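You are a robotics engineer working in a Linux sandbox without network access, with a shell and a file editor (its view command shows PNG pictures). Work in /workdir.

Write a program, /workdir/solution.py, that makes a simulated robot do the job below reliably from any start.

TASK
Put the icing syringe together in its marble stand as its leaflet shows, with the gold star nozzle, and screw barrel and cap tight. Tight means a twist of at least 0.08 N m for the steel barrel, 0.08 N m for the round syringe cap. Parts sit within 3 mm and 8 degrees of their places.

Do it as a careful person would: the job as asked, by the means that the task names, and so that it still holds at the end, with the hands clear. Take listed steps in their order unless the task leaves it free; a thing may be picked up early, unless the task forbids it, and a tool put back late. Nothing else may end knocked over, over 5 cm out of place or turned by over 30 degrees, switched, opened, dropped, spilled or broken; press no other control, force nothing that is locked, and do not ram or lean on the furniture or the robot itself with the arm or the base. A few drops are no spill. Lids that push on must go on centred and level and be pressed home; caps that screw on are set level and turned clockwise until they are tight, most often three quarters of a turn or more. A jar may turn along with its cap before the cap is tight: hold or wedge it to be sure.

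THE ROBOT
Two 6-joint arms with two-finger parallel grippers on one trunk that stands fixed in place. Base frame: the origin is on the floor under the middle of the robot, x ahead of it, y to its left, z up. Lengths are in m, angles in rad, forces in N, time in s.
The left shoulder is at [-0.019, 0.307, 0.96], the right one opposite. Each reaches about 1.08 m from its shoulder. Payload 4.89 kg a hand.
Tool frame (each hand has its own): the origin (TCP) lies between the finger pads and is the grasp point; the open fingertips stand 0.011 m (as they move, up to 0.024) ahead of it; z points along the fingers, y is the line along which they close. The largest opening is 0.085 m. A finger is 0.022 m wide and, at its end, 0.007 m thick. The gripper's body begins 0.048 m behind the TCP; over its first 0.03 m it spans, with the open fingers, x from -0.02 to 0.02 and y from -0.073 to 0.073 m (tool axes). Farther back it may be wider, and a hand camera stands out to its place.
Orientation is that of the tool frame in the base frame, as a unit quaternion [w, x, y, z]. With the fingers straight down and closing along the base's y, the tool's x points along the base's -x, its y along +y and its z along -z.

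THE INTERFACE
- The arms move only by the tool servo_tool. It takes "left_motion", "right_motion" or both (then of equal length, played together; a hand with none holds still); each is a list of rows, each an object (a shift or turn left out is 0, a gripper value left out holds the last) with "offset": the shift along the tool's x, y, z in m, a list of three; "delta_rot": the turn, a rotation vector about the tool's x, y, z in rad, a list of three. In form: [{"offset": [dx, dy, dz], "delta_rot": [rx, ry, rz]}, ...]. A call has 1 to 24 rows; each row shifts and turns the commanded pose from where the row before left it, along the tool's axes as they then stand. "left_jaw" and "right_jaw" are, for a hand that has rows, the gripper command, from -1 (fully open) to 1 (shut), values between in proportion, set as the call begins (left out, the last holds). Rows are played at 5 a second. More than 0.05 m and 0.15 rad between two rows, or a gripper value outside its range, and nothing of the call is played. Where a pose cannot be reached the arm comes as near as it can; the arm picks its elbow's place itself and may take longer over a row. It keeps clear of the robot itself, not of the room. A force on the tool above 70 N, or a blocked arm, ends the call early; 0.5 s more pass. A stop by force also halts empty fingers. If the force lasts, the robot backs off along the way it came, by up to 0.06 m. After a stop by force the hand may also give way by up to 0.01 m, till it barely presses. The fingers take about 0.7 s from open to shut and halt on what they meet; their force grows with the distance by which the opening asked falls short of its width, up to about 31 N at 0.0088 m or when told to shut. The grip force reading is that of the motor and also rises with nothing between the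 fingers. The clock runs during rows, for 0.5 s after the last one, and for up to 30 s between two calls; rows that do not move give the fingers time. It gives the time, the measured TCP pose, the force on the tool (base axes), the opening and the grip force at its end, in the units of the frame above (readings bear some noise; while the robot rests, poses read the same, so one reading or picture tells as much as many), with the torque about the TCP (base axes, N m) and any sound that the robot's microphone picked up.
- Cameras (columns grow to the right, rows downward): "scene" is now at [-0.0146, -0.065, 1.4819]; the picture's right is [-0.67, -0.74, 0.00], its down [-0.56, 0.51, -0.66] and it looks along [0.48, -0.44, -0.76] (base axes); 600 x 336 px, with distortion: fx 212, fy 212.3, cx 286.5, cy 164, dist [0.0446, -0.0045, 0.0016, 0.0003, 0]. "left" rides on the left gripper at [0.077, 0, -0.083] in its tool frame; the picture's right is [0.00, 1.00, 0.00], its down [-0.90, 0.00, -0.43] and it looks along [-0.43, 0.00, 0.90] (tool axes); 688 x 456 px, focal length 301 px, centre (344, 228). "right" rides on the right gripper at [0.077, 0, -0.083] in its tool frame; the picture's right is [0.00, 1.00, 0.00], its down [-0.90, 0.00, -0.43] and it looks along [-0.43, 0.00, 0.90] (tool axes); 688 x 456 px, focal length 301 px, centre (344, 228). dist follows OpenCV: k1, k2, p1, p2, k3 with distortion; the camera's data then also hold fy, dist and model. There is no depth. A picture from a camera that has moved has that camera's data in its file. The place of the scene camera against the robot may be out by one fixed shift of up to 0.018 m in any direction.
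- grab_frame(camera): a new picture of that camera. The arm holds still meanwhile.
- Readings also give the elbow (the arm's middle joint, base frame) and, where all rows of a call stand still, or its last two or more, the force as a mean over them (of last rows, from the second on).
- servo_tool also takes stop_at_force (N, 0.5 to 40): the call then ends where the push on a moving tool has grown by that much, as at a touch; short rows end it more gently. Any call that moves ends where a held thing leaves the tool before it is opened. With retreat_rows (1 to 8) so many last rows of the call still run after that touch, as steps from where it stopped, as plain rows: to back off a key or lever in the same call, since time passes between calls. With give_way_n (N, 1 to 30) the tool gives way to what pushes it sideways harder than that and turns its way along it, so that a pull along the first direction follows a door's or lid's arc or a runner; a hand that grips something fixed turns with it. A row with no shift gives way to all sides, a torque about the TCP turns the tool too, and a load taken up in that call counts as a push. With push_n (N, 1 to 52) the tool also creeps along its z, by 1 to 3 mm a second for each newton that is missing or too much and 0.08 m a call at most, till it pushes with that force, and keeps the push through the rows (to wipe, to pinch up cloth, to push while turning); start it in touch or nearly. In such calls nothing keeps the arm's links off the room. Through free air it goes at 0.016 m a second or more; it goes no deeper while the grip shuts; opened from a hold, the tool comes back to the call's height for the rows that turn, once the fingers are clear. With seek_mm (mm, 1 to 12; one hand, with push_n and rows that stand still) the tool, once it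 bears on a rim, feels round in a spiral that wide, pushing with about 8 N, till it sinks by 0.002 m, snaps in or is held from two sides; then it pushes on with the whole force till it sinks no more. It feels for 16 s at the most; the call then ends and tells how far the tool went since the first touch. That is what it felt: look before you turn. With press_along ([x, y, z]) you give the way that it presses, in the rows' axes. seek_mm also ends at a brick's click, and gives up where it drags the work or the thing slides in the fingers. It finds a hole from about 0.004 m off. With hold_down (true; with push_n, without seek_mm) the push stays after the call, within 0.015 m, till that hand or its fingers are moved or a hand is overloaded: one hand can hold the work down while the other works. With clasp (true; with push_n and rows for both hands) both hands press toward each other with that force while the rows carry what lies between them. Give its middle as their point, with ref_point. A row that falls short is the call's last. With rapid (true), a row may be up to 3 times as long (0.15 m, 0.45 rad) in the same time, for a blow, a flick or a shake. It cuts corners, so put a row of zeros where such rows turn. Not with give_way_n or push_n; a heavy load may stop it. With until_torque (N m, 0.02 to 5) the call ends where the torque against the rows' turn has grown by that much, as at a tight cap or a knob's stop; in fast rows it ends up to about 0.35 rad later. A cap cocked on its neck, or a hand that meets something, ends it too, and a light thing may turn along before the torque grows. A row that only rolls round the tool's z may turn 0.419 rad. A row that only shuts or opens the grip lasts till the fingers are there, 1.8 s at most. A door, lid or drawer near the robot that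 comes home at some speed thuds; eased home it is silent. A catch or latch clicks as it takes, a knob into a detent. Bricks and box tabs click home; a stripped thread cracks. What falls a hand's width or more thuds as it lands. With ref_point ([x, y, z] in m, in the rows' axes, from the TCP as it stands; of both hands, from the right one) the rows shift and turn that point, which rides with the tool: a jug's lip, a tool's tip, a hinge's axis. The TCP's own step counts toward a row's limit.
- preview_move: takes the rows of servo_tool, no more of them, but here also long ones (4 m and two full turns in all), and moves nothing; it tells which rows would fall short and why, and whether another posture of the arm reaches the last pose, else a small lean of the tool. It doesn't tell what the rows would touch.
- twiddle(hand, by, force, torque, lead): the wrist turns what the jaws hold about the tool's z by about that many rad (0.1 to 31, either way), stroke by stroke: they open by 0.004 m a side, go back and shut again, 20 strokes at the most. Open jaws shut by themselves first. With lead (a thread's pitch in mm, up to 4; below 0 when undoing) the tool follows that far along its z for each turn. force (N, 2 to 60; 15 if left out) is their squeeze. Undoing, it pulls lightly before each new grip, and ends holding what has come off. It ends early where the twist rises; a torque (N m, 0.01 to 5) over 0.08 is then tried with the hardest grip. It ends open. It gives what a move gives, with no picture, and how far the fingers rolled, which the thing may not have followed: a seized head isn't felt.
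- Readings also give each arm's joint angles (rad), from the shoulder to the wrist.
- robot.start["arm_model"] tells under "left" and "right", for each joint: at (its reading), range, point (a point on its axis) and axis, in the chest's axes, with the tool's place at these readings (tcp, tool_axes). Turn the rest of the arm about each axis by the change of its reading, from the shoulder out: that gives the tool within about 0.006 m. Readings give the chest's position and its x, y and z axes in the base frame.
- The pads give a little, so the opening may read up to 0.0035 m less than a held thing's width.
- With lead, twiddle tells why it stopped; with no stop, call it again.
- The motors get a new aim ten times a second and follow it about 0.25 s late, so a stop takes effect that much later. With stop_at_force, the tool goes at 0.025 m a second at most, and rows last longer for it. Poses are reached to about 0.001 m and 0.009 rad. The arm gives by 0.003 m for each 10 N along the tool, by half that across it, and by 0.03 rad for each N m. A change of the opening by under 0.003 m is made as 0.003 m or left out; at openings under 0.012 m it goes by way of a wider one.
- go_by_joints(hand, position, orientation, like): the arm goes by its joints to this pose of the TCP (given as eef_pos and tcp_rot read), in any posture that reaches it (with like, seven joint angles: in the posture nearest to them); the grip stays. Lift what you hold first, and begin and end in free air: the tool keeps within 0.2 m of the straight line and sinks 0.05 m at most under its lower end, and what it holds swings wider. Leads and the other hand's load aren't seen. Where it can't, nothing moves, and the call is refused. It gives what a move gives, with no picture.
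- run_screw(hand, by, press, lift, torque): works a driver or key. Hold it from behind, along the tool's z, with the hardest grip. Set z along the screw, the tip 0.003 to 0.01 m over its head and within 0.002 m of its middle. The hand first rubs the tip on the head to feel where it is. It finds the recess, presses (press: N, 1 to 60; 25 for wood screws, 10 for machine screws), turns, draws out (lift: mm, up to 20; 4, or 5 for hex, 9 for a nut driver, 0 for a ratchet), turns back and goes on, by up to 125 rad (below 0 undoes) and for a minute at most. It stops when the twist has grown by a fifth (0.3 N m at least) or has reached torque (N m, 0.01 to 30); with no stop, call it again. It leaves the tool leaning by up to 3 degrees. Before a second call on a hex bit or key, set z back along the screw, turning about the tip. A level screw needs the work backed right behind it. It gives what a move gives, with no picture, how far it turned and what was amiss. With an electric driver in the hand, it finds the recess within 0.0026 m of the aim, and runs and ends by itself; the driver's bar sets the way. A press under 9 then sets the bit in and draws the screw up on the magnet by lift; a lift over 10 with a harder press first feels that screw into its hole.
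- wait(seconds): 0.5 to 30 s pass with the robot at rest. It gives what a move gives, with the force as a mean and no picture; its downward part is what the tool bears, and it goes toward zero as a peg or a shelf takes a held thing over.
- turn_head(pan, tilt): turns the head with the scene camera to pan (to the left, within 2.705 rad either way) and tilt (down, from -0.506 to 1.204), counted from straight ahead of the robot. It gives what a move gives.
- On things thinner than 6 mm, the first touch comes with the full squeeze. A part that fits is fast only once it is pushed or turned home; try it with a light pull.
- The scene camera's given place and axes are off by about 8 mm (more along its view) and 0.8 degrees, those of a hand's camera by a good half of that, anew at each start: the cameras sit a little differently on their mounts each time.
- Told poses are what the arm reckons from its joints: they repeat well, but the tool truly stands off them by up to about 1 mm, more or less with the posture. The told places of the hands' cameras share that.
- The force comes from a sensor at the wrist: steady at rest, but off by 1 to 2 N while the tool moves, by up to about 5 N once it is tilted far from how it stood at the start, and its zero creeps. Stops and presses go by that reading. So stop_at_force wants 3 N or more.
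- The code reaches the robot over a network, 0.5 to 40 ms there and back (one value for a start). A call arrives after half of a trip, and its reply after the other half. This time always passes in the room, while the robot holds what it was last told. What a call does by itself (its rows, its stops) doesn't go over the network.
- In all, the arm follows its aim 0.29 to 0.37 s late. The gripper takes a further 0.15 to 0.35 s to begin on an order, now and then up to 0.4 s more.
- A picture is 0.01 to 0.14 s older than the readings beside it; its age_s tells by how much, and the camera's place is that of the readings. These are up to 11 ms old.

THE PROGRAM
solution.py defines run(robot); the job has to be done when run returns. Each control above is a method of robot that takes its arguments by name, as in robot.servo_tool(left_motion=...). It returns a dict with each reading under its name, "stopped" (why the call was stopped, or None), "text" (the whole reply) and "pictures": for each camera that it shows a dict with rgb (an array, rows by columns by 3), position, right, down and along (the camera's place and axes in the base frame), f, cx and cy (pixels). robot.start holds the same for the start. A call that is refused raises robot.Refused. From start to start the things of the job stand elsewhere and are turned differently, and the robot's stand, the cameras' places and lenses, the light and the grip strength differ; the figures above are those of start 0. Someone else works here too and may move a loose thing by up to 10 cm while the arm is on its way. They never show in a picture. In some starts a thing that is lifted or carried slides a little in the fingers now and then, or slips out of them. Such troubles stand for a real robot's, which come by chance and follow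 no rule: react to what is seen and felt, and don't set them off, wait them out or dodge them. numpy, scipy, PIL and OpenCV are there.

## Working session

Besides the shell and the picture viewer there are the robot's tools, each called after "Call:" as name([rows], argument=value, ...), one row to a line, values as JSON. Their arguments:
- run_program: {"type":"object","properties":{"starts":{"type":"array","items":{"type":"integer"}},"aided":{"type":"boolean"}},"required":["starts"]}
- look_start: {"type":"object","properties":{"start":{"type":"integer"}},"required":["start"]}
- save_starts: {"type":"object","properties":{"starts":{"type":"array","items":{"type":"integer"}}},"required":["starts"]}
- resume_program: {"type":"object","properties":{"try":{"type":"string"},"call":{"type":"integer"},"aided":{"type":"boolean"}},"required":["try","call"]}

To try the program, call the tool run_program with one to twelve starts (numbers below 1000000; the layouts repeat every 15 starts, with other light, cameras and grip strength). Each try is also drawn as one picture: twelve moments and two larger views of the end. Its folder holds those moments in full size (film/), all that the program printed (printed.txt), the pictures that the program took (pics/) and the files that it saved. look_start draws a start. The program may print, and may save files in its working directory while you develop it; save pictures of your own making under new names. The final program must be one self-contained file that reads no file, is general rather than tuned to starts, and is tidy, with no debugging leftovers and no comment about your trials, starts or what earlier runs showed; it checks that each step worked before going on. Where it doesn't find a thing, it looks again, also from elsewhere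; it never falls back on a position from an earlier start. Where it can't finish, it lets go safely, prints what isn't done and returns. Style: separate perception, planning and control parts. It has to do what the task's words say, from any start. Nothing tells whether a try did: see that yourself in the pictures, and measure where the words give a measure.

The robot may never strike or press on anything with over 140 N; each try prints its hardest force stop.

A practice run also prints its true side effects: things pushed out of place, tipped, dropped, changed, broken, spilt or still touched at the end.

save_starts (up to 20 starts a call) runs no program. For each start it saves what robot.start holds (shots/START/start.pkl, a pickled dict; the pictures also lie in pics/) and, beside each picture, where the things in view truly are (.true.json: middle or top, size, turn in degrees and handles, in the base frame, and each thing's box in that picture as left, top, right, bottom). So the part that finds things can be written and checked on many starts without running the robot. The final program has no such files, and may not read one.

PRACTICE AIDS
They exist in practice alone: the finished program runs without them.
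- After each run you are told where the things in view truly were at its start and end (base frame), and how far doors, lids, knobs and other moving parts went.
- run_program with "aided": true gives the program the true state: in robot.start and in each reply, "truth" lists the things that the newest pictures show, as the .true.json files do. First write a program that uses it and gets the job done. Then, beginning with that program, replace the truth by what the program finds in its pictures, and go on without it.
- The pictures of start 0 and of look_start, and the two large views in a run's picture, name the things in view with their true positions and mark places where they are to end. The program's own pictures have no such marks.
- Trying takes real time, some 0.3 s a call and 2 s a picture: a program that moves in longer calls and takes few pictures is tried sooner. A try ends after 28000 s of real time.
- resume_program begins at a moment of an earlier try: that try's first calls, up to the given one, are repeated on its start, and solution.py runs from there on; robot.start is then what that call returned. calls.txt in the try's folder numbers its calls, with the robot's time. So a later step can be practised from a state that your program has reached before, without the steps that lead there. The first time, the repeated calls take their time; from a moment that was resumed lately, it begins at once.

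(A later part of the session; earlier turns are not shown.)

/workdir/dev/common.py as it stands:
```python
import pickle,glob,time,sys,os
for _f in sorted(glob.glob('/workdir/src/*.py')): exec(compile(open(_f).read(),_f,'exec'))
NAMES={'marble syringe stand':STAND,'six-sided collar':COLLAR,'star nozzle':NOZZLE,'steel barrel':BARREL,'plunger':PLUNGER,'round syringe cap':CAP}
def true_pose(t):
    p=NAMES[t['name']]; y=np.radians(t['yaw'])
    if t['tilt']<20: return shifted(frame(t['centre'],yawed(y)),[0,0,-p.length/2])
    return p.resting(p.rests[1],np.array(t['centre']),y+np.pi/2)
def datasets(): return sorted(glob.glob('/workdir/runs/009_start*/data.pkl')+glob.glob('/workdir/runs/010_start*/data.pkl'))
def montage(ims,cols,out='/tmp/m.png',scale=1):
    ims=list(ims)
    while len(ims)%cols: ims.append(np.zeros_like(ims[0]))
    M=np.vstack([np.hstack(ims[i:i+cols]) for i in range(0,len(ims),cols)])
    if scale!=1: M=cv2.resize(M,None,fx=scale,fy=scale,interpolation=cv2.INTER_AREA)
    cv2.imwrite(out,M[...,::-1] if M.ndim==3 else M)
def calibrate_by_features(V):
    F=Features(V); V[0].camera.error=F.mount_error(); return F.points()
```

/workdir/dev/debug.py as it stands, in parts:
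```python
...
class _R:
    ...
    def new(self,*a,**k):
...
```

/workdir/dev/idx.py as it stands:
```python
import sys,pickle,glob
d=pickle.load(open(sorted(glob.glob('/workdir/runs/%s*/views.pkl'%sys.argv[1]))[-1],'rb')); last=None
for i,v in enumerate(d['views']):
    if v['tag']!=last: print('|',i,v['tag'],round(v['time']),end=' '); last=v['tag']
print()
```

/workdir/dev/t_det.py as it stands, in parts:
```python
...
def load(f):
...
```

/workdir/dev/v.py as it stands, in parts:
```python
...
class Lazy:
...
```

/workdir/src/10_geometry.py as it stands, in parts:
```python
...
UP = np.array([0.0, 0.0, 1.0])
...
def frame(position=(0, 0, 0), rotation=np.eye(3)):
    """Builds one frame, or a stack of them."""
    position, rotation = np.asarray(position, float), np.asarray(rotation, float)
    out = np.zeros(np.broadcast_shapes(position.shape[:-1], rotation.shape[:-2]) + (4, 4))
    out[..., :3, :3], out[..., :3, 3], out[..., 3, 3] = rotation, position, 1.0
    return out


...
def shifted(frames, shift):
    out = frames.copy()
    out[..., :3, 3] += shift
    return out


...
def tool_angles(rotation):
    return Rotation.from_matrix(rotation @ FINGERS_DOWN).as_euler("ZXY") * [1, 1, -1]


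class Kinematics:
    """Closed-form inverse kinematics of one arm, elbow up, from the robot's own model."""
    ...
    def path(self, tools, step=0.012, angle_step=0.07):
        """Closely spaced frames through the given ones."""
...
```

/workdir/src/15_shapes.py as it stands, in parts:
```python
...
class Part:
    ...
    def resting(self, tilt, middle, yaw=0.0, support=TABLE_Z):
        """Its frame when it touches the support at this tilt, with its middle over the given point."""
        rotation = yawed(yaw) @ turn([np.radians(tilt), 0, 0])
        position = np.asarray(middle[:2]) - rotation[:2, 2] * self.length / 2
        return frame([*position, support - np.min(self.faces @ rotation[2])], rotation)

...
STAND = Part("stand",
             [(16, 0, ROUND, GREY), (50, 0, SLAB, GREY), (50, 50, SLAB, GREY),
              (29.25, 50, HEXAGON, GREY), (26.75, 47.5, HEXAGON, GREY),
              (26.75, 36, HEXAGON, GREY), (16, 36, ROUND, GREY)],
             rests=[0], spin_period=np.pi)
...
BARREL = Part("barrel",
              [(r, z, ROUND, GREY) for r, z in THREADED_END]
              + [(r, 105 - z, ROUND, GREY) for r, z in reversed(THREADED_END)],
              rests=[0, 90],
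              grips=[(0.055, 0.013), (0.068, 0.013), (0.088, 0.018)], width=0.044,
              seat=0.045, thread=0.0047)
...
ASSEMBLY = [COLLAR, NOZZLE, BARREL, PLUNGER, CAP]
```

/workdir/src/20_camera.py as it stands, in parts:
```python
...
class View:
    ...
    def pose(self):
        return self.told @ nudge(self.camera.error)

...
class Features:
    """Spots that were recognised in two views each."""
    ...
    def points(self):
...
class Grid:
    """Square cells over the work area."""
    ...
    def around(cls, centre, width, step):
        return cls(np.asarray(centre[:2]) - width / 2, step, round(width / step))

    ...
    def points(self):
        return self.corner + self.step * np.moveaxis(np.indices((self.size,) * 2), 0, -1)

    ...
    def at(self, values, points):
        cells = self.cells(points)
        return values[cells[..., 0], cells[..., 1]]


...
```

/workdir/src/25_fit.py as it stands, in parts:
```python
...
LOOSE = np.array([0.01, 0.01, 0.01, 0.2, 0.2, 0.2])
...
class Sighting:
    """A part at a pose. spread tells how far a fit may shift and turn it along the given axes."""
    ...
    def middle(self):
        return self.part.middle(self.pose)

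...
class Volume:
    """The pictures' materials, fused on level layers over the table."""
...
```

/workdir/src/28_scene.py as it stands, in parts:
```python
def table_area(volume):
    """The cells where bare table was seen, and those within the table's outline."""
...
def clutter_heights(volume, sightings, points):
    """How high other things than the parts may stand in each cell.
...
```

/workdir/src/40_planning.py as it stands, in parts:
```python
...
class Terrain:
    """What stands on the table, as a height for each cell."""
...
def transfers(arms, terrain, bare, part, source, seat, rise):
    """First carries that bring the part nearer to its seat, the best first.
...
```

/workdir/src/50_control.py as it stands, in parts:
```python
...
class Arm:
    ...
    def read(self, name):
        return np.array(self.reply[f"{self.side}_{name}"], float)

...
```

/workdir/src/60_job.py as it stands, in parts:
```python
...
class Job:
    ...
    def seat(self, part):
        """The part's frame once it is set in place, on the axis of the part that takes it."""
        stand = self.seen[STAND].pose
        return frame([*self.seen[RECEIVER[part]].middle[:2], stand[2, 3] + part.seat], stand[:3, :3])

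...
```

```bash
cd /workdir; grep -v PREVIEW runs/016_start34/log.txt | sed -n '1,200p' | grep -vE "servo|step" | cut -c1-260 | sed -n '22,48p'; echo; grep -c PREVIEW runs/016_start34/log.txt;  grep -v PREVIEW runs/016_start37/log.txt | cut -c1-260 | sed -n '14,36p'; grep -c PREVIEW runs/016_start37/log.txt
```

```text
 120.0 assembly inspect star | and 0.94 [-0.3, -1.6, -0.0] | lar 0.79 [-0.1, -0.8, -0.0]
 120.0 inseat star nozzle 2 0.59 off [-0.7, 0.3, 0.2] tilt 0.00 err [0.2, -0.5, 0.7] 0
 124.1 track barrel read_bar 0.74 [0.6, -1.2, -0.1] at [547.6, -28.2]
 124.1 gleam end 1 0.06
 131.3 track barrel read_bar 0.74 [0.8, -1.9, -0.1] at [547.8, -28.9]
 131.3 gleam end 0 0.28
 131.3 barrel dir 1.00
 141.6 TRANSFER barrel right True [106.4, 0.0, -30.0] [-20.5, 0.0, 60.0]
 141.6 track barrel pick bar 0.72 [0.9, -0.5, -0.1] at [547.9, -27.5]
 145.9 track barrel pick bar 0.84 [0.5, -1.0, -0.1] at [547.5, -28.0]
 148.3 grip barrel g 43.5 F [-0.3, 0.7, 1.4] tw 0.039
 148.3 inhand barrel 0.80 d [0.0, 0.2, 0.0] rot [0.1, 0.0, -0.2] true [-0.6, -0.2, -0.5]
 158.9 inhand barrel 0.55 d [-10.5, -0.5, 12.5] rot [0.0, -0.2, -0.0] true [-11.0, 0.9, 20.1]
 158.9 assembly transfer bar | and 0.61 [-0.7, -1.5, -0.0] | lar 0.67 [-0.5, -0.8, -0.0] | zle 0.23 [-0.1, -0.5, 0.5]
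 170.1 MISHAP in lower barrel the barrel slipped out of the fingers {'stand': ([0.81, -0.008, 0.765], 0), 'collar': ([0.81, -0.008, 0.79], 0), 'star nozzle': ([0.809, -0.009, 0.771], 0), 'plunger': ([0.884, 0.07, 0.809], 0), 'barrel': ([0.922, -0.03, 0.797], 1
 200.3 assembly identify  | and 0.90 [-0.6, -2.1, -0.0] | lar 0.60 [-0.4, -2.3, -0.0] | zle 0.47 [-0.1, -1.0, 0.5]
 200.3 inseat barrel 8 0.21 off [0.1, 0.7, 4.2] tilt 0.00 err [-75.4, 66.4, 79.7] 90
 200.3 identify 8 | and 0.00 t0 [-0.6, -2.1, -0.0] | lar 0.00 t0 [-0.4, -2.3, -0.0] | zle 0.00 t0 [-0.1, -1.0, 0.5] | rel 0.79 t89 [-0.3, -2.1, -0.1] | ger 0.77 t0 [-0.3, -1.6, 0.0] | cap 0.94 t0 [-0.1, -1.6, 0.5]
 200.3 survey cam [1.4, -2.3, 1.9, 1.4, 1.1, -4.8] stand [-0.6, -2.1, -0.0] cpu 18.43
 213.8 track barrel read_bar 0.70 [-0.5, -2.1, -0.1] at [884.5, -78.1]
 213.8 gleam end 1 0.05
 213.8 barrel dir 0.01
 213.8 MISHAP in begin_transfer barrel there is no way to take the barrel {'stand': ([0.81, -0.008, 0.765], 0), 'collar': ([0.81, -0.008, 0.79], 0), 'star nozzle': ([0.809, -0.009, 0.771], 0), 'plunger': ([0.884, 0.07, 0.809], 0), 'barrel': ([0.885, -0.076, 0.
 245.4 assembly identify  | and 0.89 [-0.6, -2.1, -0.0] | lar 0.64 [-0.4, -2.3, -0.0] | zle 0.45 [-0.1, -1.0, 0.5]
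 245.4 inseat barrel 8 0.21 off [1.3, -0.0, 1.9] tilt 0.00 err [-74.1, 65.7, 77.4] 90
 245.4 identify 8 | and 0.00 t0 [-0.6, -2.1, -0.0] | lar 0.00 t0 [-0.4, -2.3, -0.0] | zle 0.00 t0 [-0.1, -1.0, 0.5] | rel 0.79 t90 [-0.4, -2.1, -0.1] | ger 0.78 t0 [-0.3, -1.6, 0.0] | cap 0.96 t0 [-0.2, -1.7, 0.5]
 245.4 survey cam [1.4, -2.3, 1.9, 1.4, 1.1, -4.8] stand [-0.6, -2.1, -0.0] cpu 25.39

9
  84.5 assembly inspect coll | and 0.91 [0.2, 0.1, -0.0]
  84.5 inseat collar 2 0.80 off [-0.1, 0.3, -0.4] tilt 0.00 err [0.1, 0.4, -0.4] 0
  88.3 TRANSFER star nozzle right True [5.0, -0.0, 0.0] [-5.9, 0.0, -0.0]
  88.3 track star nozzle pick sta 0.77 [0.4, 0.2, 0.5] at [611.4, 107.2]
  92.6   servo 18 stop_  tcp [611.4, 107.9, 790.1] F [-0.2, -0.3, 0.6] tw 0.030 q6 0.58 g 45.2 
  92.6 track star nozzle pick sta 0.28 [-13.0, 9.5, 0.5] at [612.0, 104.5]
  94.3 MISHAP in pick star nozzle the fingers did not close on the star nozzle {'stand': ([0.846, -0.17, 0.765], 0), 'collar': ([0.846, -0.17, 0.79], 0), 'star nozzle': ([0.63, 0.108, 0.759], 180), 'plunger': ([0.871, -0.005, 0.809], 0), 'barrel': ([0.85, 0.13
  99.0   servo 13 stop_  tcp [611.4, 107.8, 839.8] F [-0.1, -0.2, 0.7] tw -0.010 q6 0.58 g 16.0 
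 124.5 assembly identify  | and 0.89 [0.0, 0.0, -0.0] | lar 0.71 [-0.1, 0.3, -0.0]
 124.5 inseat star nozzle 8 0.00 off [1.4, 2.0, -3.6] tilt 0.00 err [217.3, -275.7, 8.9] 180
 124.5 identify 8 | and 0.00 t0 [0.0, 0.0, -0.0] | lar 0.00 t0 [-0.1, 0.3, -0.0] | zle 0.66 t179 [0.9, 0.4, 0.5] | rel 0.60 t90 [-0.4, -0.3, -0.1] | ger 0.80 t0 [-0.4, 0.5, 0.0] | cap 0.91 t0 [-0.7, 0.4, 0.5]
 124.5 survey cam [4.2, -2.1, -5.5, 4.3, -2.6, 2.9] stand [0.0, 0.0, -0.0] cpu 14.41
 124.5 MISHAP in begin_transfer star nozzle there is no way to take the star nozzle {'stand': ([0.846, -0.17, 0.765], 0), 'collar': ([0.846, -0.17, 0.79], 0), 'star nozzle': ([0.63, 0.108, 0.759], 180), 'plunger': ([0.871, -0.005, 0.809], 0), 'barrel': ([0.85,
 155.4 assembly identify  | and 0.89 [0.1, -0.1, -0.0] | lar 0.66 [-0.0, 0.3, -0.0]
 155.4 inseat star nozzle 7 0.00 off [-1.4, 2.3, -2.6] tilt 0.00 err [214.6, -275.5, 9.9] 180
 155.4 identify 7 | and 0.00 t0 [0.1, -0.1, -0.0] | lar 0.00 t0 [-0.0, 0.3, -0.0] | zle 0.66 t179 [0.3, 0.7, 0.5] | rel 0.64 t90 [-0.4, -0.2, -0.1] | ger 0.78 t0 [-0.3, 0.7, 0.0] | cap 0.90 t0 [-0.8, 0.4, 0.5]
 155.4 survey cam [4.2, -2.1, -5.5, 4.3, -2.6, 2.9] stand [0.1, -0.1, -0.0] cpu 19.38
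 155.4 MISHAP in begin_transfer star nozzle there is no way to take the star nozzle {'stand': ([0.846, -0.17, 0.765], 0), 'collar': ([0.846, -0.17, 0.79], 0), 'star nozzle': ([0.63, 0.108, 0.759], 180), 'plunger': ([0.871, -0.005, 0.809], 0), 'barrel': ([0.85,
 185.9 assembly identify  | and 0.89 [0.2, -0.1, -0.0] | lar 0.68 [0.1, 0.2, -0.0]
 185.9 inseat star nozzle 7 0.00 off [0.4, 2.8, -4.0] tilt 0.00 err [216.5, -275.0, 8.5] 180
 185.9 identify 7 | and 0.00 t0 [0.2, -0.1, -0.0] | lar 0.00 t0 [0.1, 0.2, -0.0] | zle 0.66 t179 [-0.3, 0.7, 0.5] | rel 0.63 t90 [-0.4, -0.2, -0.1] | ger 0.76 t0 [-0.2, 0.7, -0.0] | cap 0.89 t0 [-0.7, 0.4, 0.5]
 185.9 survey cam [4.2, -2.1, -5.5, 4.3, -2.6, 2.9] stand [0.2, -0.1, -0.0] cpu 24.48
 185.9 MISHAP in begin_transfer star nozzle there is no way to take the star nozzle {'stand': ([0.846, -0.17, 0.765], 0), 'collar': ([0.846, -0.17, 0.79], 0), 'star nozzle': ([0.63, 0.108, 0.759], 180), 'plunger': ([0.871, -0.005, 0.809], 0), 'barrel': ([0.85,
44
```

View /workdir/runs/016_start34/film.png

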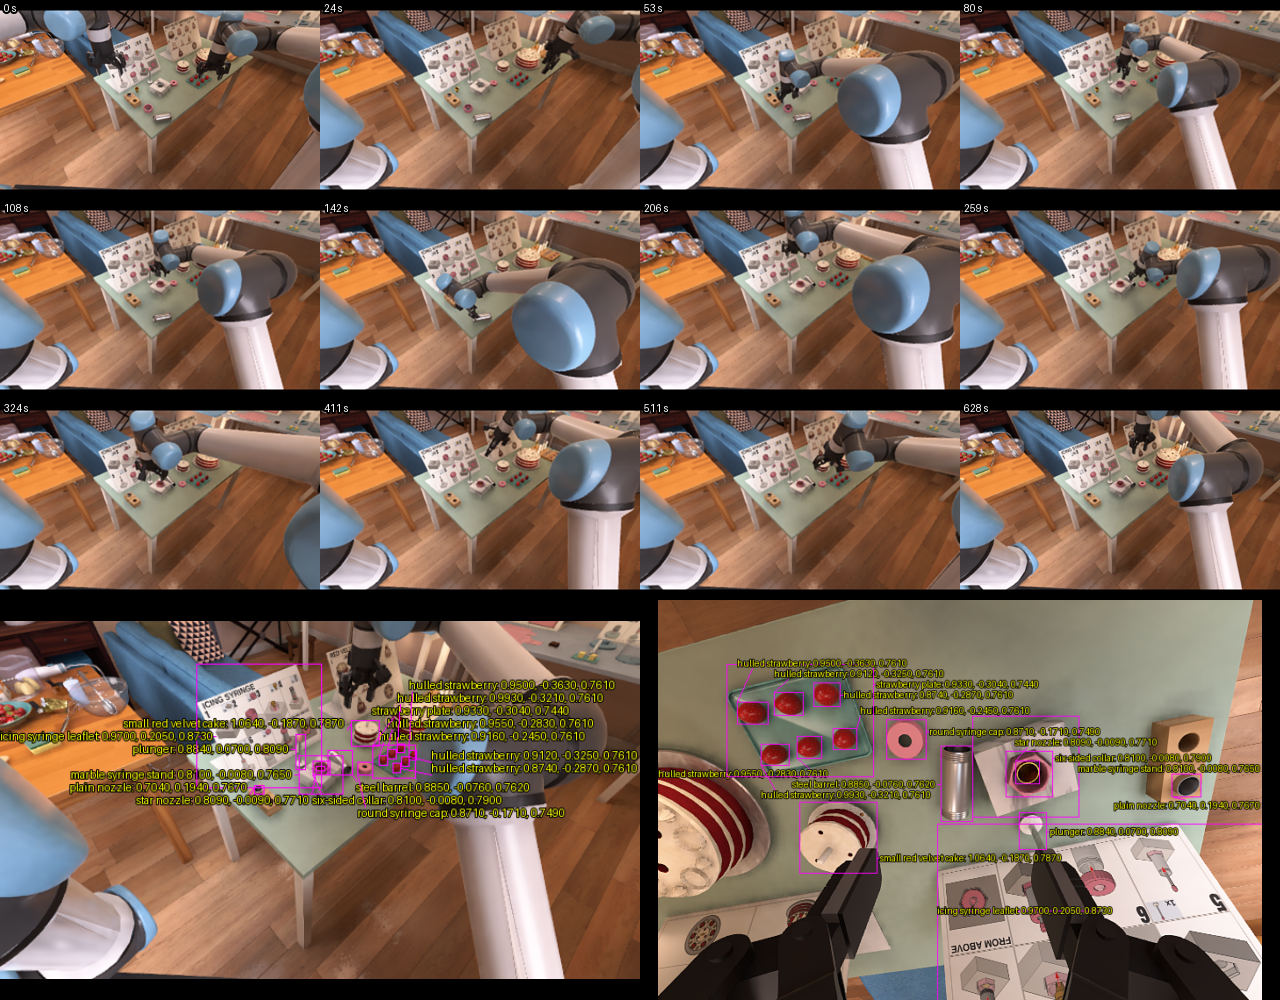

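View /workdir/runs/016_start37/film.png

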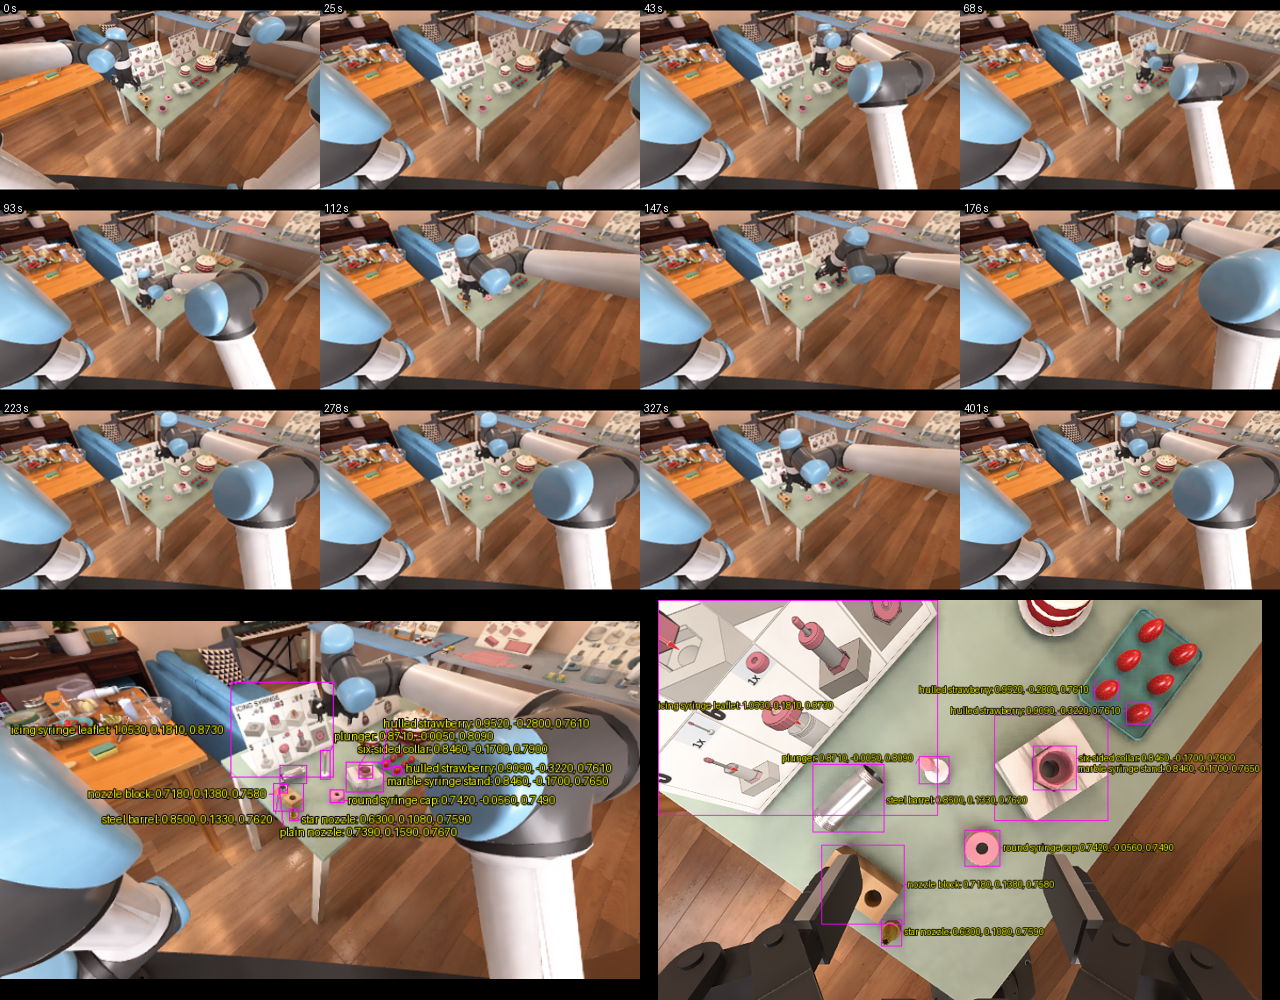

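```bash
cd /workdir && cat dev/v.py | head -50; python3 dev/idx.py 016_start34 | head -20; python3 dev/idx.py 016_start37 | head -12; grep PREVIEW runs/016_start37/log.txt | cut -c1-150 | sed -n '1,6p'; sed -n '1,163p' src/10_geometry.py
```

```text
# viewer: python3 dev/v.py RUN i j k ... [-o] (overlay of beliefs) [-c cols] [-s scale]
import sys
exec(open('/workdir/dev/common.py').read())
def loadrun(r):
    f=r if r.endswith('.pkl') else sorted(glob.glob('/workdir/runs/%s*/views.pkl'%r))[-1]
    d=pickle.load(open(f,'rb')); V=[]
    col={v['side']:v['colour'] for v in d['views'] if v['colour'] is not None}
    return d,col
class Lazy:
    def __init__(s,r,final=False):
        s.d,s.col=loadrun(r); s.c={}; s.raw=s.d['views']; s.final=final
    def __len__(s): return len(s.raw)
    def __getitem__(s,i):
        if isinstance(i,slice): return [s[j] for j in range(len(s))[i]]
        if i not in s.c:
            v=s.raw[i]; err=v['error']
            if s.final or not err.any(): err=[w for w in s.raw if w['side']==v['side']][-1]['error']
            V=View(v['pic'],Camera(err.copy(),s.col.get(v['side'])),v['tool'],v['gap']); V.tag=v['tag']; V.time=v['time']
            V.truth={NAMES[t['name']]:t for t in v['truth']}; P={p.name:p for p in NAMES.values()}
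            V.seen={P[n]:Sighting(P[n],q) for n,q in v['seen'].items()}; s.c[i]=V
        return s.c[i]
def draw(v,sightings=(),gamma=.75,label=None):
    im=np.uint8(255*(v.rgb/255)**gamma).copy()
    for s in sightings:
        e=find_edges(s,v,2,sightings)
        if e is not None:
            for p,o in zip(v.pixels(e[0]),e[5]): cv2.circle(im,tuple(np.int32(p*16)),16,(0,0,255) if o else (0,255,255),-1,cv2.LINE_AA,4)
    if label: cv2.putText(im,label,(4,18),0,.6,(255,255,0),2)
    return im
def crop(v,s,size=340,over=True,others=(),pad=14,label=None,pts=None):
    P=v.project(carry(s.pose,s.part.centres) if pts is None else pts); c=(P.max(0)+P.min(0))/2; z=size/((P.max(0)-P.min(0)).max()+pad)
    A=np.array([[z,0,size/2-z*c[0]],[0,z,size/2-z*c[1]]]); im=cv2.warpAffine(np.uint8(255*(v.rgb/255)**.7),A,(size,size),flags=cv2.INTER_CUBIC)
    e=find_edges(s,v,2,others) if over else None
    if e is not None:
        for p,o in zip((v.pixels(e[0])-c)*z+size/2,e[5]): cv2.circle(im,tuple(np.int32(p*16)),14,(0,0,255) if o else (0,255,255),-1,cv2.LINE_AA,4)
    if label: cv2.putText(im,label,(4,16),0,.5,(255,255,0),1,cv2.LINE_AA)
    return im
if __name__=='__main__':
    a=sys.argv[1:]; opt=lambda k,d:(lambda i:(a.pop(i),a.pop(i))[1])(a.index(k)) if k in a else d
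    cols=int(opt('-c',2)); sc=float(opt('-s',1)); over='-o' in a; a=[x for x in a if x!='-o']
    L=Lazy(a[0]); montage([draw(L[int(i)],list(L[int(i)].seen.values()) if over else (),label=i+' '+L[int(i)].tag) for i in a[1:]],cols,scale=sc)
| 0 find_work  7 | 1 survey  12 | 11 pick collar 53 | 14 transfer collar 63 | 15 inspect collar 74 | 17 pick star nozzle 90 | 20 transfer star nozzle 102 | 21 inspect star nozzle 111 | 23 read_barrel  124 | 25 pick barrel 142 | 28 transfer barrel 159 | 29 survey  182 | 37 read_barrel  214 | 38 survey  227 | 46 read_barrel  259 | 47 survey  272 | 55 read_barrel  305 | 56 survey  318 | 64 read_barrel  352 | 65 survey  365 | 73 read_barrel  397 | 74 survey  411 | 82 read_barrel  442 | 83 survey  456 | 91 read_barrel  487 | 92 survey  501 | 100 read_barrel  533 | 101 survey  546 | 109 read_barrel  578 | 110 survey  592 | 118 read_barrel  624 
| 0 find_work  7 | 1 survey  12 | 11 pick collar 56 | 14 transfer collar 68 | 15 inspect collar 80 | 17 pick star nozzle 88 | 19 survey  106 
 130.8 PREVIEW survey  (row 7: joint 3 at its end (1 is at the shoulder); short by 0.001 m and 0.052 rad; another
 130.8 PREVIEW survey  (row 8: joint 3 at its end (1 is at the shoulder); short by 0.002 m and 0.192 rad; another
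 130.8 PREVIEW survey  (row 6: joint 3 at its end (1 is at the shoulder); short by 0.002 m and 0.052 rad; another
 130.8 PREVIEW survey  (row 9: joint 3 at its end (1 is at the shoulder); short by 0.003 m and 0.122 rad; another
 161.3 PREVIEW survey  (row 6: joint 3 at its end (1 is at the shoulder); short by 0.001 m and 0.087 rad; another
 161.3 PREVIEW survey  (row 7: joint 3 at its end (1 is at the shoulder); short by 0.001 m and 0.122 rad; another
"""Assembles the icing syringe in its marble stand, in the order of the leaflet:
collar, star nozzle, barrel (screwed tight), plunger, cap (screwed tight).

The file has five parts: geometry, perception, planning, control and the job itself.
Units are m, rad, N and s; frames are 4x4 matrices in the robot's base frame.
"""
import itertools
from dataclasses import dataclass, field, replace
from functools import cached_property, lru_cache

import cv2
import numpy as np
from scipy import ndimage
from scipy.optimize import least_squares
from scipy.spatial import ConvexHull
from scipy.spatial.transform import Rotation

# ======================================================================================
# GEOMETRY: frames, the arms, the gripper and the parts
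# ======================================================================================

TABLE_Z = 0.74
UP = np.array([0.0, 0.0, 1.0])
FINGERS_DOWN = np.diag([-1.0, 1.0, -1.0])
FULL_GAP = 0.085


def unit(v):
    v = np.asarray(v, float)
    return v / np.maximum(np.linalg.norm(v, axis=-1, keepdims=True), 1e-12)


def wrap(angle, period=2 * np.pi):
    return (angle + period / 2) % period - period / 2


def heading(angle):
    return np.stack([np.cos(angle), np.sin(angle), np.zeros_like(angle)], -1)


def frame(position=(0, 0, 0), rotation=np.eye(3)):
    """Builds one frame, or a stack of them."""
    position, rotation = np.asarray(position, float), np.asarray(rotation, float)
    out = np.zeros(np.broadcast_shapes(position.shape[:-1], rotation.shape[:-2]) + (4, 4))
    out[..., :3, :3], out[..., :3, 3], out[..., 3, 3] = rotation, position, 1.0
    return out


def invert(frames):
    back = np.swapaxes(frames[..., :3, :3], -1, -2)
    return frame(-np.einsum("...ij,...j->...i", back, frames[..., :3, 3]), back)


def carry(frames, points):
    """Points given in each of the frames, as seen from outside."""
    return points @ np.swapaxes(frames[..., :3, :3], -1, -2) + frames[..., None, :3, 3]


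def turn(vector):
    vector = np.asarray(vector, float)
    return Rotation.from_rotvec(vector.reshape(-1, 3)).as_matrix().reshape(vector.shape + (3,))


def yawed(angle):
    return turn(np.multiply.outer(angle, UP))


def facing(along):
    """Axes whose z points this way, for one direction or a stack of them."""
    right = unit(np.cross(along, [1, 0, 0.01]))
    return np.stack([right, np.cross(unit(along), right), unit(along)], -1)


def shifted(frames, shift):
    out = frames.copy()
    out[..., :3, 3] += shift
    return out


def difference(a, b):
    """Distance and angle between two frames."""
    return (np.linalg.norm(a[:3, 3] - b[:3, 3]),
            Rotation.from_matrix(a[:3, :3].T @ b[:3, :3]).magnitude())


def tool_rotation(yaw, roll=0.0, pitch=0.0):
    """Fingers down with the camera looking toward yaw; pitch leans the fingers that way."""
    angles = np.stack(np.broadcast_arrays(yaw, roll, np.negative(pitch)), -1)
    matrices = Rotation.from_euler("ZXY", angles.reshape(-1, 3)).as_matrix()
    return matrices.reshape(angles.shape + (3,)) @ FINGERS_DOWN


def tool_angles(rotation):
    return Rotation.from_matrix(rotation @ FINGERS_DOWN).as_euler("ZXY") * [1, 1, -1]


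class Kinematics:
    """Closed-form inverse kinematics of one arm, elbow up, from the robot's own model."""

    def __init__(self, start, side):
        model = start["arm_model"][side]
        point, axis = np.array(model["point"]), np.array(model["axis"])
        self.base = point[0] + start["chest position"]
        self.sign = axis[0][2]
        across = axis[1]
        in_plane = lambda v: np.linalg.norm(v - across * (v @ across))
        self.upper = in_plane(point[3] - point[1])
        self.fore = in_plane(point[4] - point[3])
        self.offset = (point[5] - point[0]) @ across
        self.wrist = abs((point[6] - point[5]) @ axis[5])
        self.hand = abs((np.array(model["tcp"]) - point[5]) @ axis[6])
        self.limits = np.array(model["range"])[[0, 1, 3, 4, 5, 6]]
        self.limits += [[0.1, -0.1], [0.1, -0.1], [0.3, -0.17], [0.1, -0.1], [0, 0], [0.1, -0.1]]
        self.limits[4] = 0.35, np.pi - 0.35

    def solve(self, tools):
        """Joint angles, whether they are allowed, and the links' end points."""
        along, back = tools[..., :3, 2], -tools[..., :3, 0]
        wrist = tools[..., :3, 3] - self.hand * along
        reach = wrist - self.base
        radius = np.maximum(np.hypot(reach[..., 0], reach[..., 1]), abs(self.offset) + 1e-3)
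        swing = np.arctan2(reach[..., 1], reach[..., 0]) - np.arcsin(self.offset / radius)
        out, across = heading(swing), heading(swing + np.pi / 2)
        link = unit(np.cross(along, across))
        dot = lambda a, b: np.sum(a * b, -1)
        far, high = dot(reach - self.wrist * link, out), (reach - self.wrist * link)[..., 2]
        cosine = (far ** 2 + high ** 2 - self.upper ** 2 - self.fore ** 2) / (2 * self.upper * self.fore)
        elbow = np.arccos(np.clip(cosine, -1, 1))
        lift = np.arctan2(far, high) - np.arctan2(self.fore * np.sin(elbow),
                                                  self.upper + self.fore * np.cos(elbow))
        joints = np.stack([
            self.sign * swing, lift, elbow,
            lift + elbow + np.arctan2(link[..., 2], dot(link, out)),
            np.arccos(np.clip(self.sign * dot(along, across), -1, 1)),
            self.sign * np.arctan2(dot(np.cross(link, back), along), dot(link, back))], -1)
        allowed = np.all((joints >= self.limits[:, 0]) & (joints <= self.limits[:, 1]), -1)
        elbow_at = self.base + self.upper * (np.sin(lift)[..., None] * out + np.cos(lift)[..., None] * UP)
        knee = wrist - self.wrist * link
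        return joints, allowed, np.stack([elbow_at, knee - self.offset * across, knee, wrist], -2)

    def coordinates(self, tool):
        """Position, yaw, roll and pitch, with the yaw counted as the last joint winds."""
        joints = self.solve(tool)[0]
        yaw, roll, pitch = tool_angles(tool[:3, :3])
        wound = self.sign * (joints[0] - joints[5])
        return np.array([*tool[:3, 3], wound + wrap(yaw - wound), roll, pitch])

    def path(self, tools, step=0.012, angle_step=0.07):
        """Closely spaced frames through the given ones."""
        knots = [self.coordinates(tool) for tool in tools]
        rows = [knots[0][None]]
        for a, b in zip(knots, knots[1:]):
            count = int(np.ceil(max(np.linalg.norm(b[:3] - a[:3]) / step,
                                    np.abs(b[3:] - a[3:]).sum() / angle_step, 1)))
            rows.append(np.linspace(a, b, count + 1)[1:])
        rows = np.concatenate(rows)
        return frame(rows[:, :3], tool_rotation(*rows[:, 3:].T))


def tip_reach(gap):
    """How far the fingertips stand ahead of the TCP at this opening."""
    return np.interp(gap, [0, 0.017, 0.029, 0.042, 0.053, 0.0685, 0.085],
                     [0.024, 0.0244, 0.0238, 0.0223, 0.0203, 0.0168, 0.011])
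```

```bash
cd /workdir && python3 dev/v.py 016_start34 27 28 -o -c 2 && cp /tmp/m.png /tmp/a.png && python3 dev/v.py 016_start37 17 18 -o -c 2 && python3 -c "
from PIL import Image
a=Image.open('/tmp/a.png');b=Image.open('/tmp/m.png');c=Image.new('RGB',(a.width,a.height*2));c.paste(a,(0,0));c.paste(b,(0,a.height));c.save('/tmp/m.png')"; sed -n '/^ 158.9/,/^ 170.1/p' runs/016_start34/log.txt | cut -c1-200; cat dev/common.py; cat dev/t_plan.py
```

```text
 158.9 inhand barrel 0.55 d [-10.5, -0.5, 12.5] rot [0.0, -0.2, -0.0] true [-11.0, 0.9, 20.1]
 158.9 assembly transfer bar | and 0.61 [-0.7, -1.5, -0.0] | lar 0.67 [-0.5, -0.8, -0.0] | zle 0.23 [-0.1, -0.5, 0.5]
 162.1   servo 10 stop_ stop tcp [786.8, -1.2, 862.9] F [-2.2, -1.8, -0.8] tw 0.091 q6 0.58 g 41.3 
 170.1 MISHAP in lower barrel the barrel slipped out of the fingers {'stand': ([0.81, -0.008, 0.765], 0), 'collar': ([0.81, -0.008, 0.79], 0), 'star nozzle': ([0.809, -0.009, 0.771], 0), 'plunger': ([
import pickle,glob,time,sys,os
for _f in sorted(glob.glob('/workdir/src/*.py')): exec(compile(open(_f).read(),_f,'exec'))
NAMES={'marble syringe stand':STAND,'six-sided collar':COLLAR,'star nozzle':NOZZLE,'steel barrel':BARREL,'plunger':PLUNGER,'round syringe cap':CAP}
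def true_pose(t):
    p=NAMES[t['name']]; y=np.radians(t['yaw'])
    if t['tilt']<20: return shifted(frame(t['centre'],yawed(y)),[0,0,-p.length/2])
    return p.resting(p.rests[1],np.array(t['centre']),y+np.pi/2)
def datasets(): return sorted(glob.glob('/workdir/runs/009_start*/data.pkl')+glob.glob('/workdir/runs/010_start*/data.pkl'))
def montage(ims,cols,out='/tmp/m.png',scale=1):
    ims=list(ims)
    while len(ims)%cols: ims.append(np.zeros_like(ims[0]))
    M=np.vstack([np.hstack(ims[i:i+cols]) for i in range(0,len(ims),cols)])
    if scale!=1: M=cv2.resize(M,None,fx=scale,fy=scale,interpolation=cv2.INTER_AREA)
    cv2.imwrite(out,M[...,::-1] if M.ndim==3 else M)
def calibrate_by_features(V):
    F=Features(V); V[0].camera.error=F.mount_error(); return F.points()
__name__='x'
exec(open('dev/t_det.py').read())
from types import SimpleNamespace as NS
for f in datasets()[int(sys.argv[1]):int(sys.argv[2])]:
    if '15' in f: continue
    d,V,n,grid,T=load(f); V[0].camera.error=np.zeros(6); pts=calibrate_by_features(V[:n])
    vol=Volume(V[:n],grid); S={p:Sighting(p,true_pose(t)) for p,t in T.items()}; refine(list(S.values()),V[:n],(5,3,2),mount=True)
    H=clutter_heights(vol,list(S.values()),pts); bare=table_area(vol)[0]
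    arms=[NS(kinematics=Kinematics(d['start'],a),reluctance=r,side=a) for a,r in(('right',0),('left',1.5))]
    out=[]; t0=time.time()
    for p in ASSEMBLY:
        ter=Terrain(grid,H,[s for q,s in S.items() if q is not p]); seat=S[STAND].pose@frame(p.seat*UP); b=grid.at(bare,ter.grid.points)
        entry=max(s.pose[2,3]+q.length for q,s in S.items() if q is STAND or q in ASSEMBLY[:ASSEMBLY.index(p)]); rise=entry+.012-seat[2,3]
        for flip in ((0,1) if p is BARREL else (0,)):
            src=S[p].pose@(frame([0,0,p.length],turn([0,np.pi,0])) if flip else np.eye(4)); res='NONE'
            for k,t in enumerate(transfers(arms,ter,b,p,src,seat,rise)):
                ih=invert(t.take)@src; hov=shifted(t.leave,(t.target[2,3]+rise-(t.leave@ih)[2,3])*UP if t.final else .03*UP)
                r=next(routes(t.arm.kinematics,ter,shifted(t.take,.015*UP),hov,np.vstack([hand_points(p.width),load_points(p,ih)]),.012),None)
                if r is not None:
                    a=lambda T:'%d/%d'%tuple(np.degrees(tool_angles(T[:3,:3])[1:]).round())
                    res='%s%s#%d %s>%s z%.2f'%(t.arm.side[0],'' if t.final else ' STAGE',k,a(t.take),a(t.leave),max(c[2,3] for c in r)); break
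                if k>30: res='NOROUTE'; break
            out.append(p.name[-3:]+' '+res)
        S[p]=Sighting(p,shifted(seat,-p.thread*UP))
    print(f[22:-9],'%.0fs'%(time.time()-t0),*out,sep=' | ')
```

View /tmp/m.png

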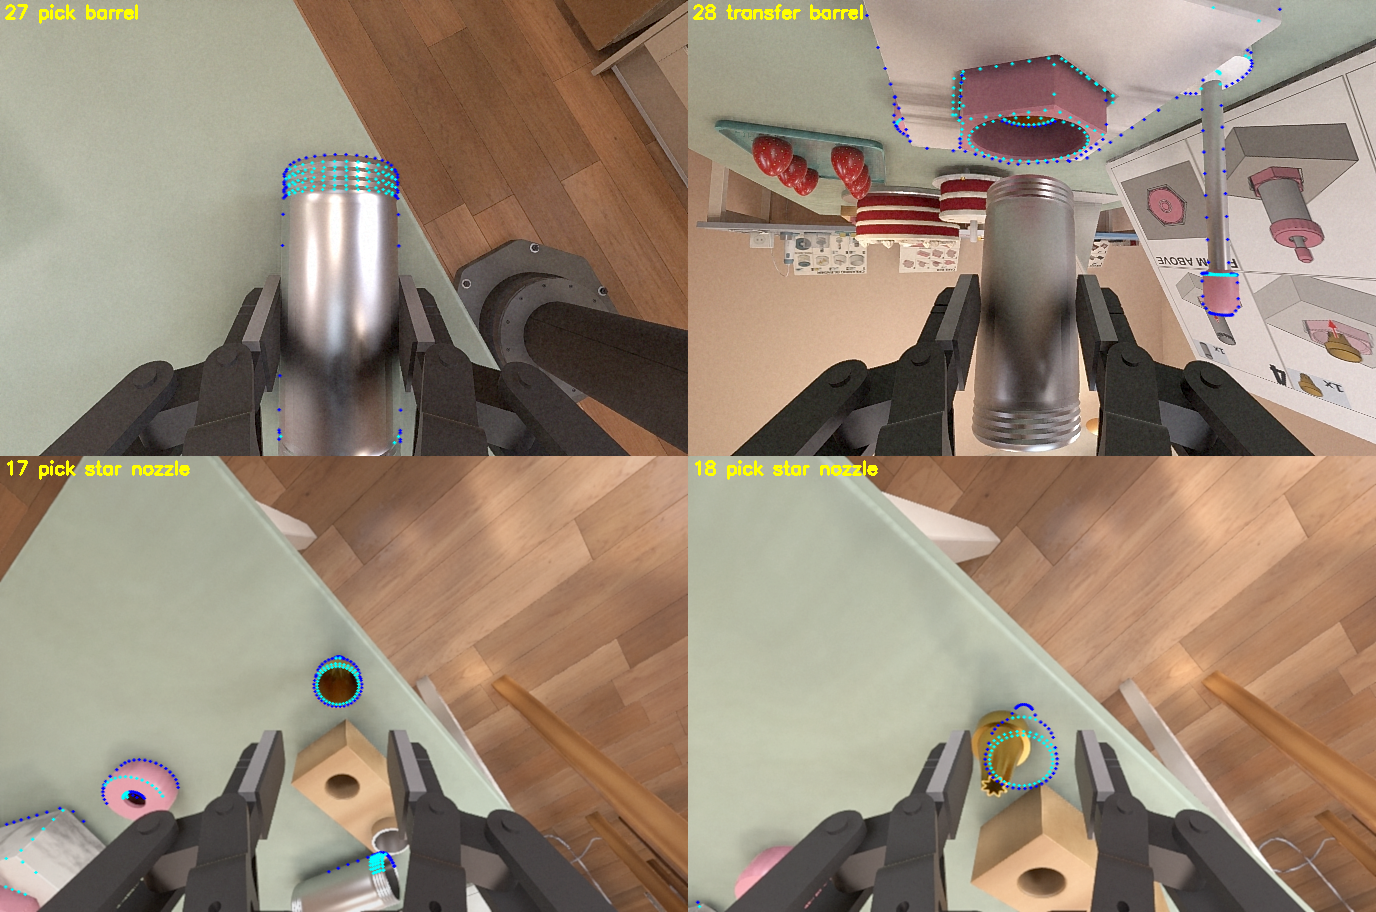

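```bash
cd /workdir
cat > dev/t_rest.py <<'E'
import sys
_a=sys.argv[1:]; __name__='x'
exec(open('/workdir/dev/v.py').read())
from types import SimpleNamespace as NS
def scene(run):
    f='/tmp/scene_%s.pkl'%run
    if not os.path.exists(f):
        L=Lazy(run); idx=[i for i,v in enumerate(L.raw) if v['tag'].startswith('survey')][:8]; idx=[i for i in idx if L.raw[i]['tool'][2,3]>1.0]
        V=[L[i] for i in idx]; k=next(i for i,v in enumerate(L.raw) if v['tag'].startswith('pick')); S=L[k].seen
        grid=Grid.around(np.mean([s.middle[:2] for s in S.values()],0),1.3,.005); vol=Volume(V,grid)
        pickle.dump(((grid.corner,grid.step,grid.size),clutter_heights(vol,list(S.values()),Features(V).points()),table_area(vol)[0],{p.name:s.pose for p,s in S.items()},L.d['start']),open(f,'wb'))
    g,H,bare,S,start=pickle.load(open(f,'rb')); P={p.name:p for p in NAMES.values()}
    return Grid(*g),H,bare,{P[n]:Sighting(P[n],q) for n,q in S.items()},[NS(kinematics=Kinematics(start,a),side=a) for a in('right','left')]
def chain(arms,ter,b,p,src,seat,rise):
    out=[]
    for step in range(4):
        t=next((t for spare in globals().get('SPARE_GAPS',[None]) for ar in (arms[:1],arms) for t in transfers(ar,ter,b,p,src,seat,rise,*([spare] if spare else []))),None)
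        if t is None: return '/'.join(out+['NONE'])
        a=lambda T:'%d'%np.degrees(tool_angles(T[:3,:3])[2]).round()
        out.append(t.arm.side[0].upper()*(t.arm.side=='left')+a(t.take)+'>'+a(t.leave)+('n' if getattr(t,'gap',1)<p.width+.012 else '')); src=t.target
        if t.final: return '/'.join(out)
    return 'LOOP'
if _a and _a[0]!='-':
  rs=np.random.default_rng(1)
  for run in _a:
    grid,H,bare,S,arms=scene(run); print(run)
    for p in ASSEMBLY:
        ter=Terrain(grid,H,[s for q,s in S.items() if q is not p]); seat=S[STAND].pose@frame(p.seat*UP); b=grid.at(bare,ter.grid.points)
        rise=max(s.pose[2,3]+q.length for q,s in S.items() if q is STAND or q in ASSEMBLY[:ASSEMBLY.index(p)])+.012-seat[2,3]; t0=time.time()
        print('  ',p.name[-6:],*['| t%d: '%tilt+' '.join(chain(arms,ter,b,p,p.resting(tilt,S[p].middle,rs.uniform(0,6.3)),seat,rise) for _ in range(1+(tilt%180>0))) for tilt in (p.rests[1:] if p is not BARREL else [0,180])],'%.0fs'%(time.time()-t0),flush=True)
        S[p]=Sighting(p,shifted(seat,-p.thread*UP))
E
time python3 dev/t_rest.py 016_start34 016_start37 016_start42; grep -h "track .* pick" runs/01[56]*/log.txt | awk '{for(i=1;i<=NF;i++) if($i=="pick"){print $3, $(i+2)}}' | paste - - | awk '{printf "%s %s>%s; ", substr($1,1,3),$2,$4}'
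```

```text
016_start34
   collar | t90: NONE NONE | t180: NONE 1s
   nozzle | t71: 26>-45 4>4/-26>45 | t180: NONE 1s
   barrel | t0: 0>0 | t180: -60>30/-30>60 0s
   lunger | t95: NONE NONE 1s
   cap | t90: 15>-75 0>0/-45>45 | t180: NONE 1s
016_start37
   collar | t90: NONE NONE | t180: NONE 1s
   nozzle | t71: -10>60 -10>60 | t180: NONE 1s
   barrel | t0: 30>30 | t180: 60>-30/-15>75 0s
   lunger | t95: NONE L-5>90 1s
   cap | t90: -30>60 -30>60 | t180: NONE 1s
016_start42
   collar | t90: NONE NONE | t180: NONE 1s
   nozzle | t71: -41>30 41>-30 | t180: NONE 1s
   barrel | t0: 0>0 | t180: -60>30/-30>60 0s
   lunger | t95: 5>-90 5>-90 0s
   cap | t90: -15>75 45>-45 | t180: NONE 1s
col 0.94>0.71; sta 0.59>0.73; bar 0.76>0.77; plu 0.86>0.76; cap 0.96>0.91; col 0.89>0.68; col 0.88>0.70; sta 0.67>0.69; bar 0.64>0.61; plu 0.84>0.75; cap 0.91>0.88; cap 0.89>0.92; col 0.93>0.75; sta 0.79>0.69; col 0.91>0.76; col 0.92>0.76; sta 0.53>0.51; bar 0.61>0.76; plu 0.86>0.68; cap 0.89>0.91; col 0.95>0.70; sta 0.67>0.80; col 0.95>0.64; sta 0.68>0.72; bar 0.49>0.70; plu 0.78>0.69; cap 0.90>0.88; col 0.94>0.67; sta 0.78>0.69; bar 0.62>0.71; plu 0.77>0.61; cap 0.93>0.93; cap 0.93>0.95; col 0.71>0.71; sta 0.77>0.72; bar 0.84>0.93; col 0.77>0.77; sta 0.28>0.93; col 0.73>0.91; col 0.71>0.65; sta 0.86>0.59; bar 0.73>0.74; plu 0.67>0.95; cap 0.91>0.94; col 0.71>0.69; sta 0.57>0.72; bar 0.73>0.80; plu 0.72>0.92; cap 0.78>0.93; col 0.73>0.75; sta 0.58>0.75; bar 0.77>0.86; plu 0.76>0.95; cap 0.87>0.93; col 0.91>0.77; sta 0.70>0.67; bar 0.62>0.72; plu 0.82>0.80; cap 0.94>0.91; col 0.95>0.69; sta 0.62>0.76; bar 0.56>0.78; plu 0.84>0.76; cap 0.91>0.89; col 0.91>0.75; sta 0.78>0.68; bar 0.68>0.64; plu 0.86>0.85; cap 0.93>0.85; col 0.91>0.94; col 0.73>0.69; sta 0.68>0.76; bar 0.77>0.36; bar 0.33>0.84; plu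 0.71>0.94; cap 0.90>; 
real	0m16.705s
user	0m17.191s
sys	0m0.755s
```

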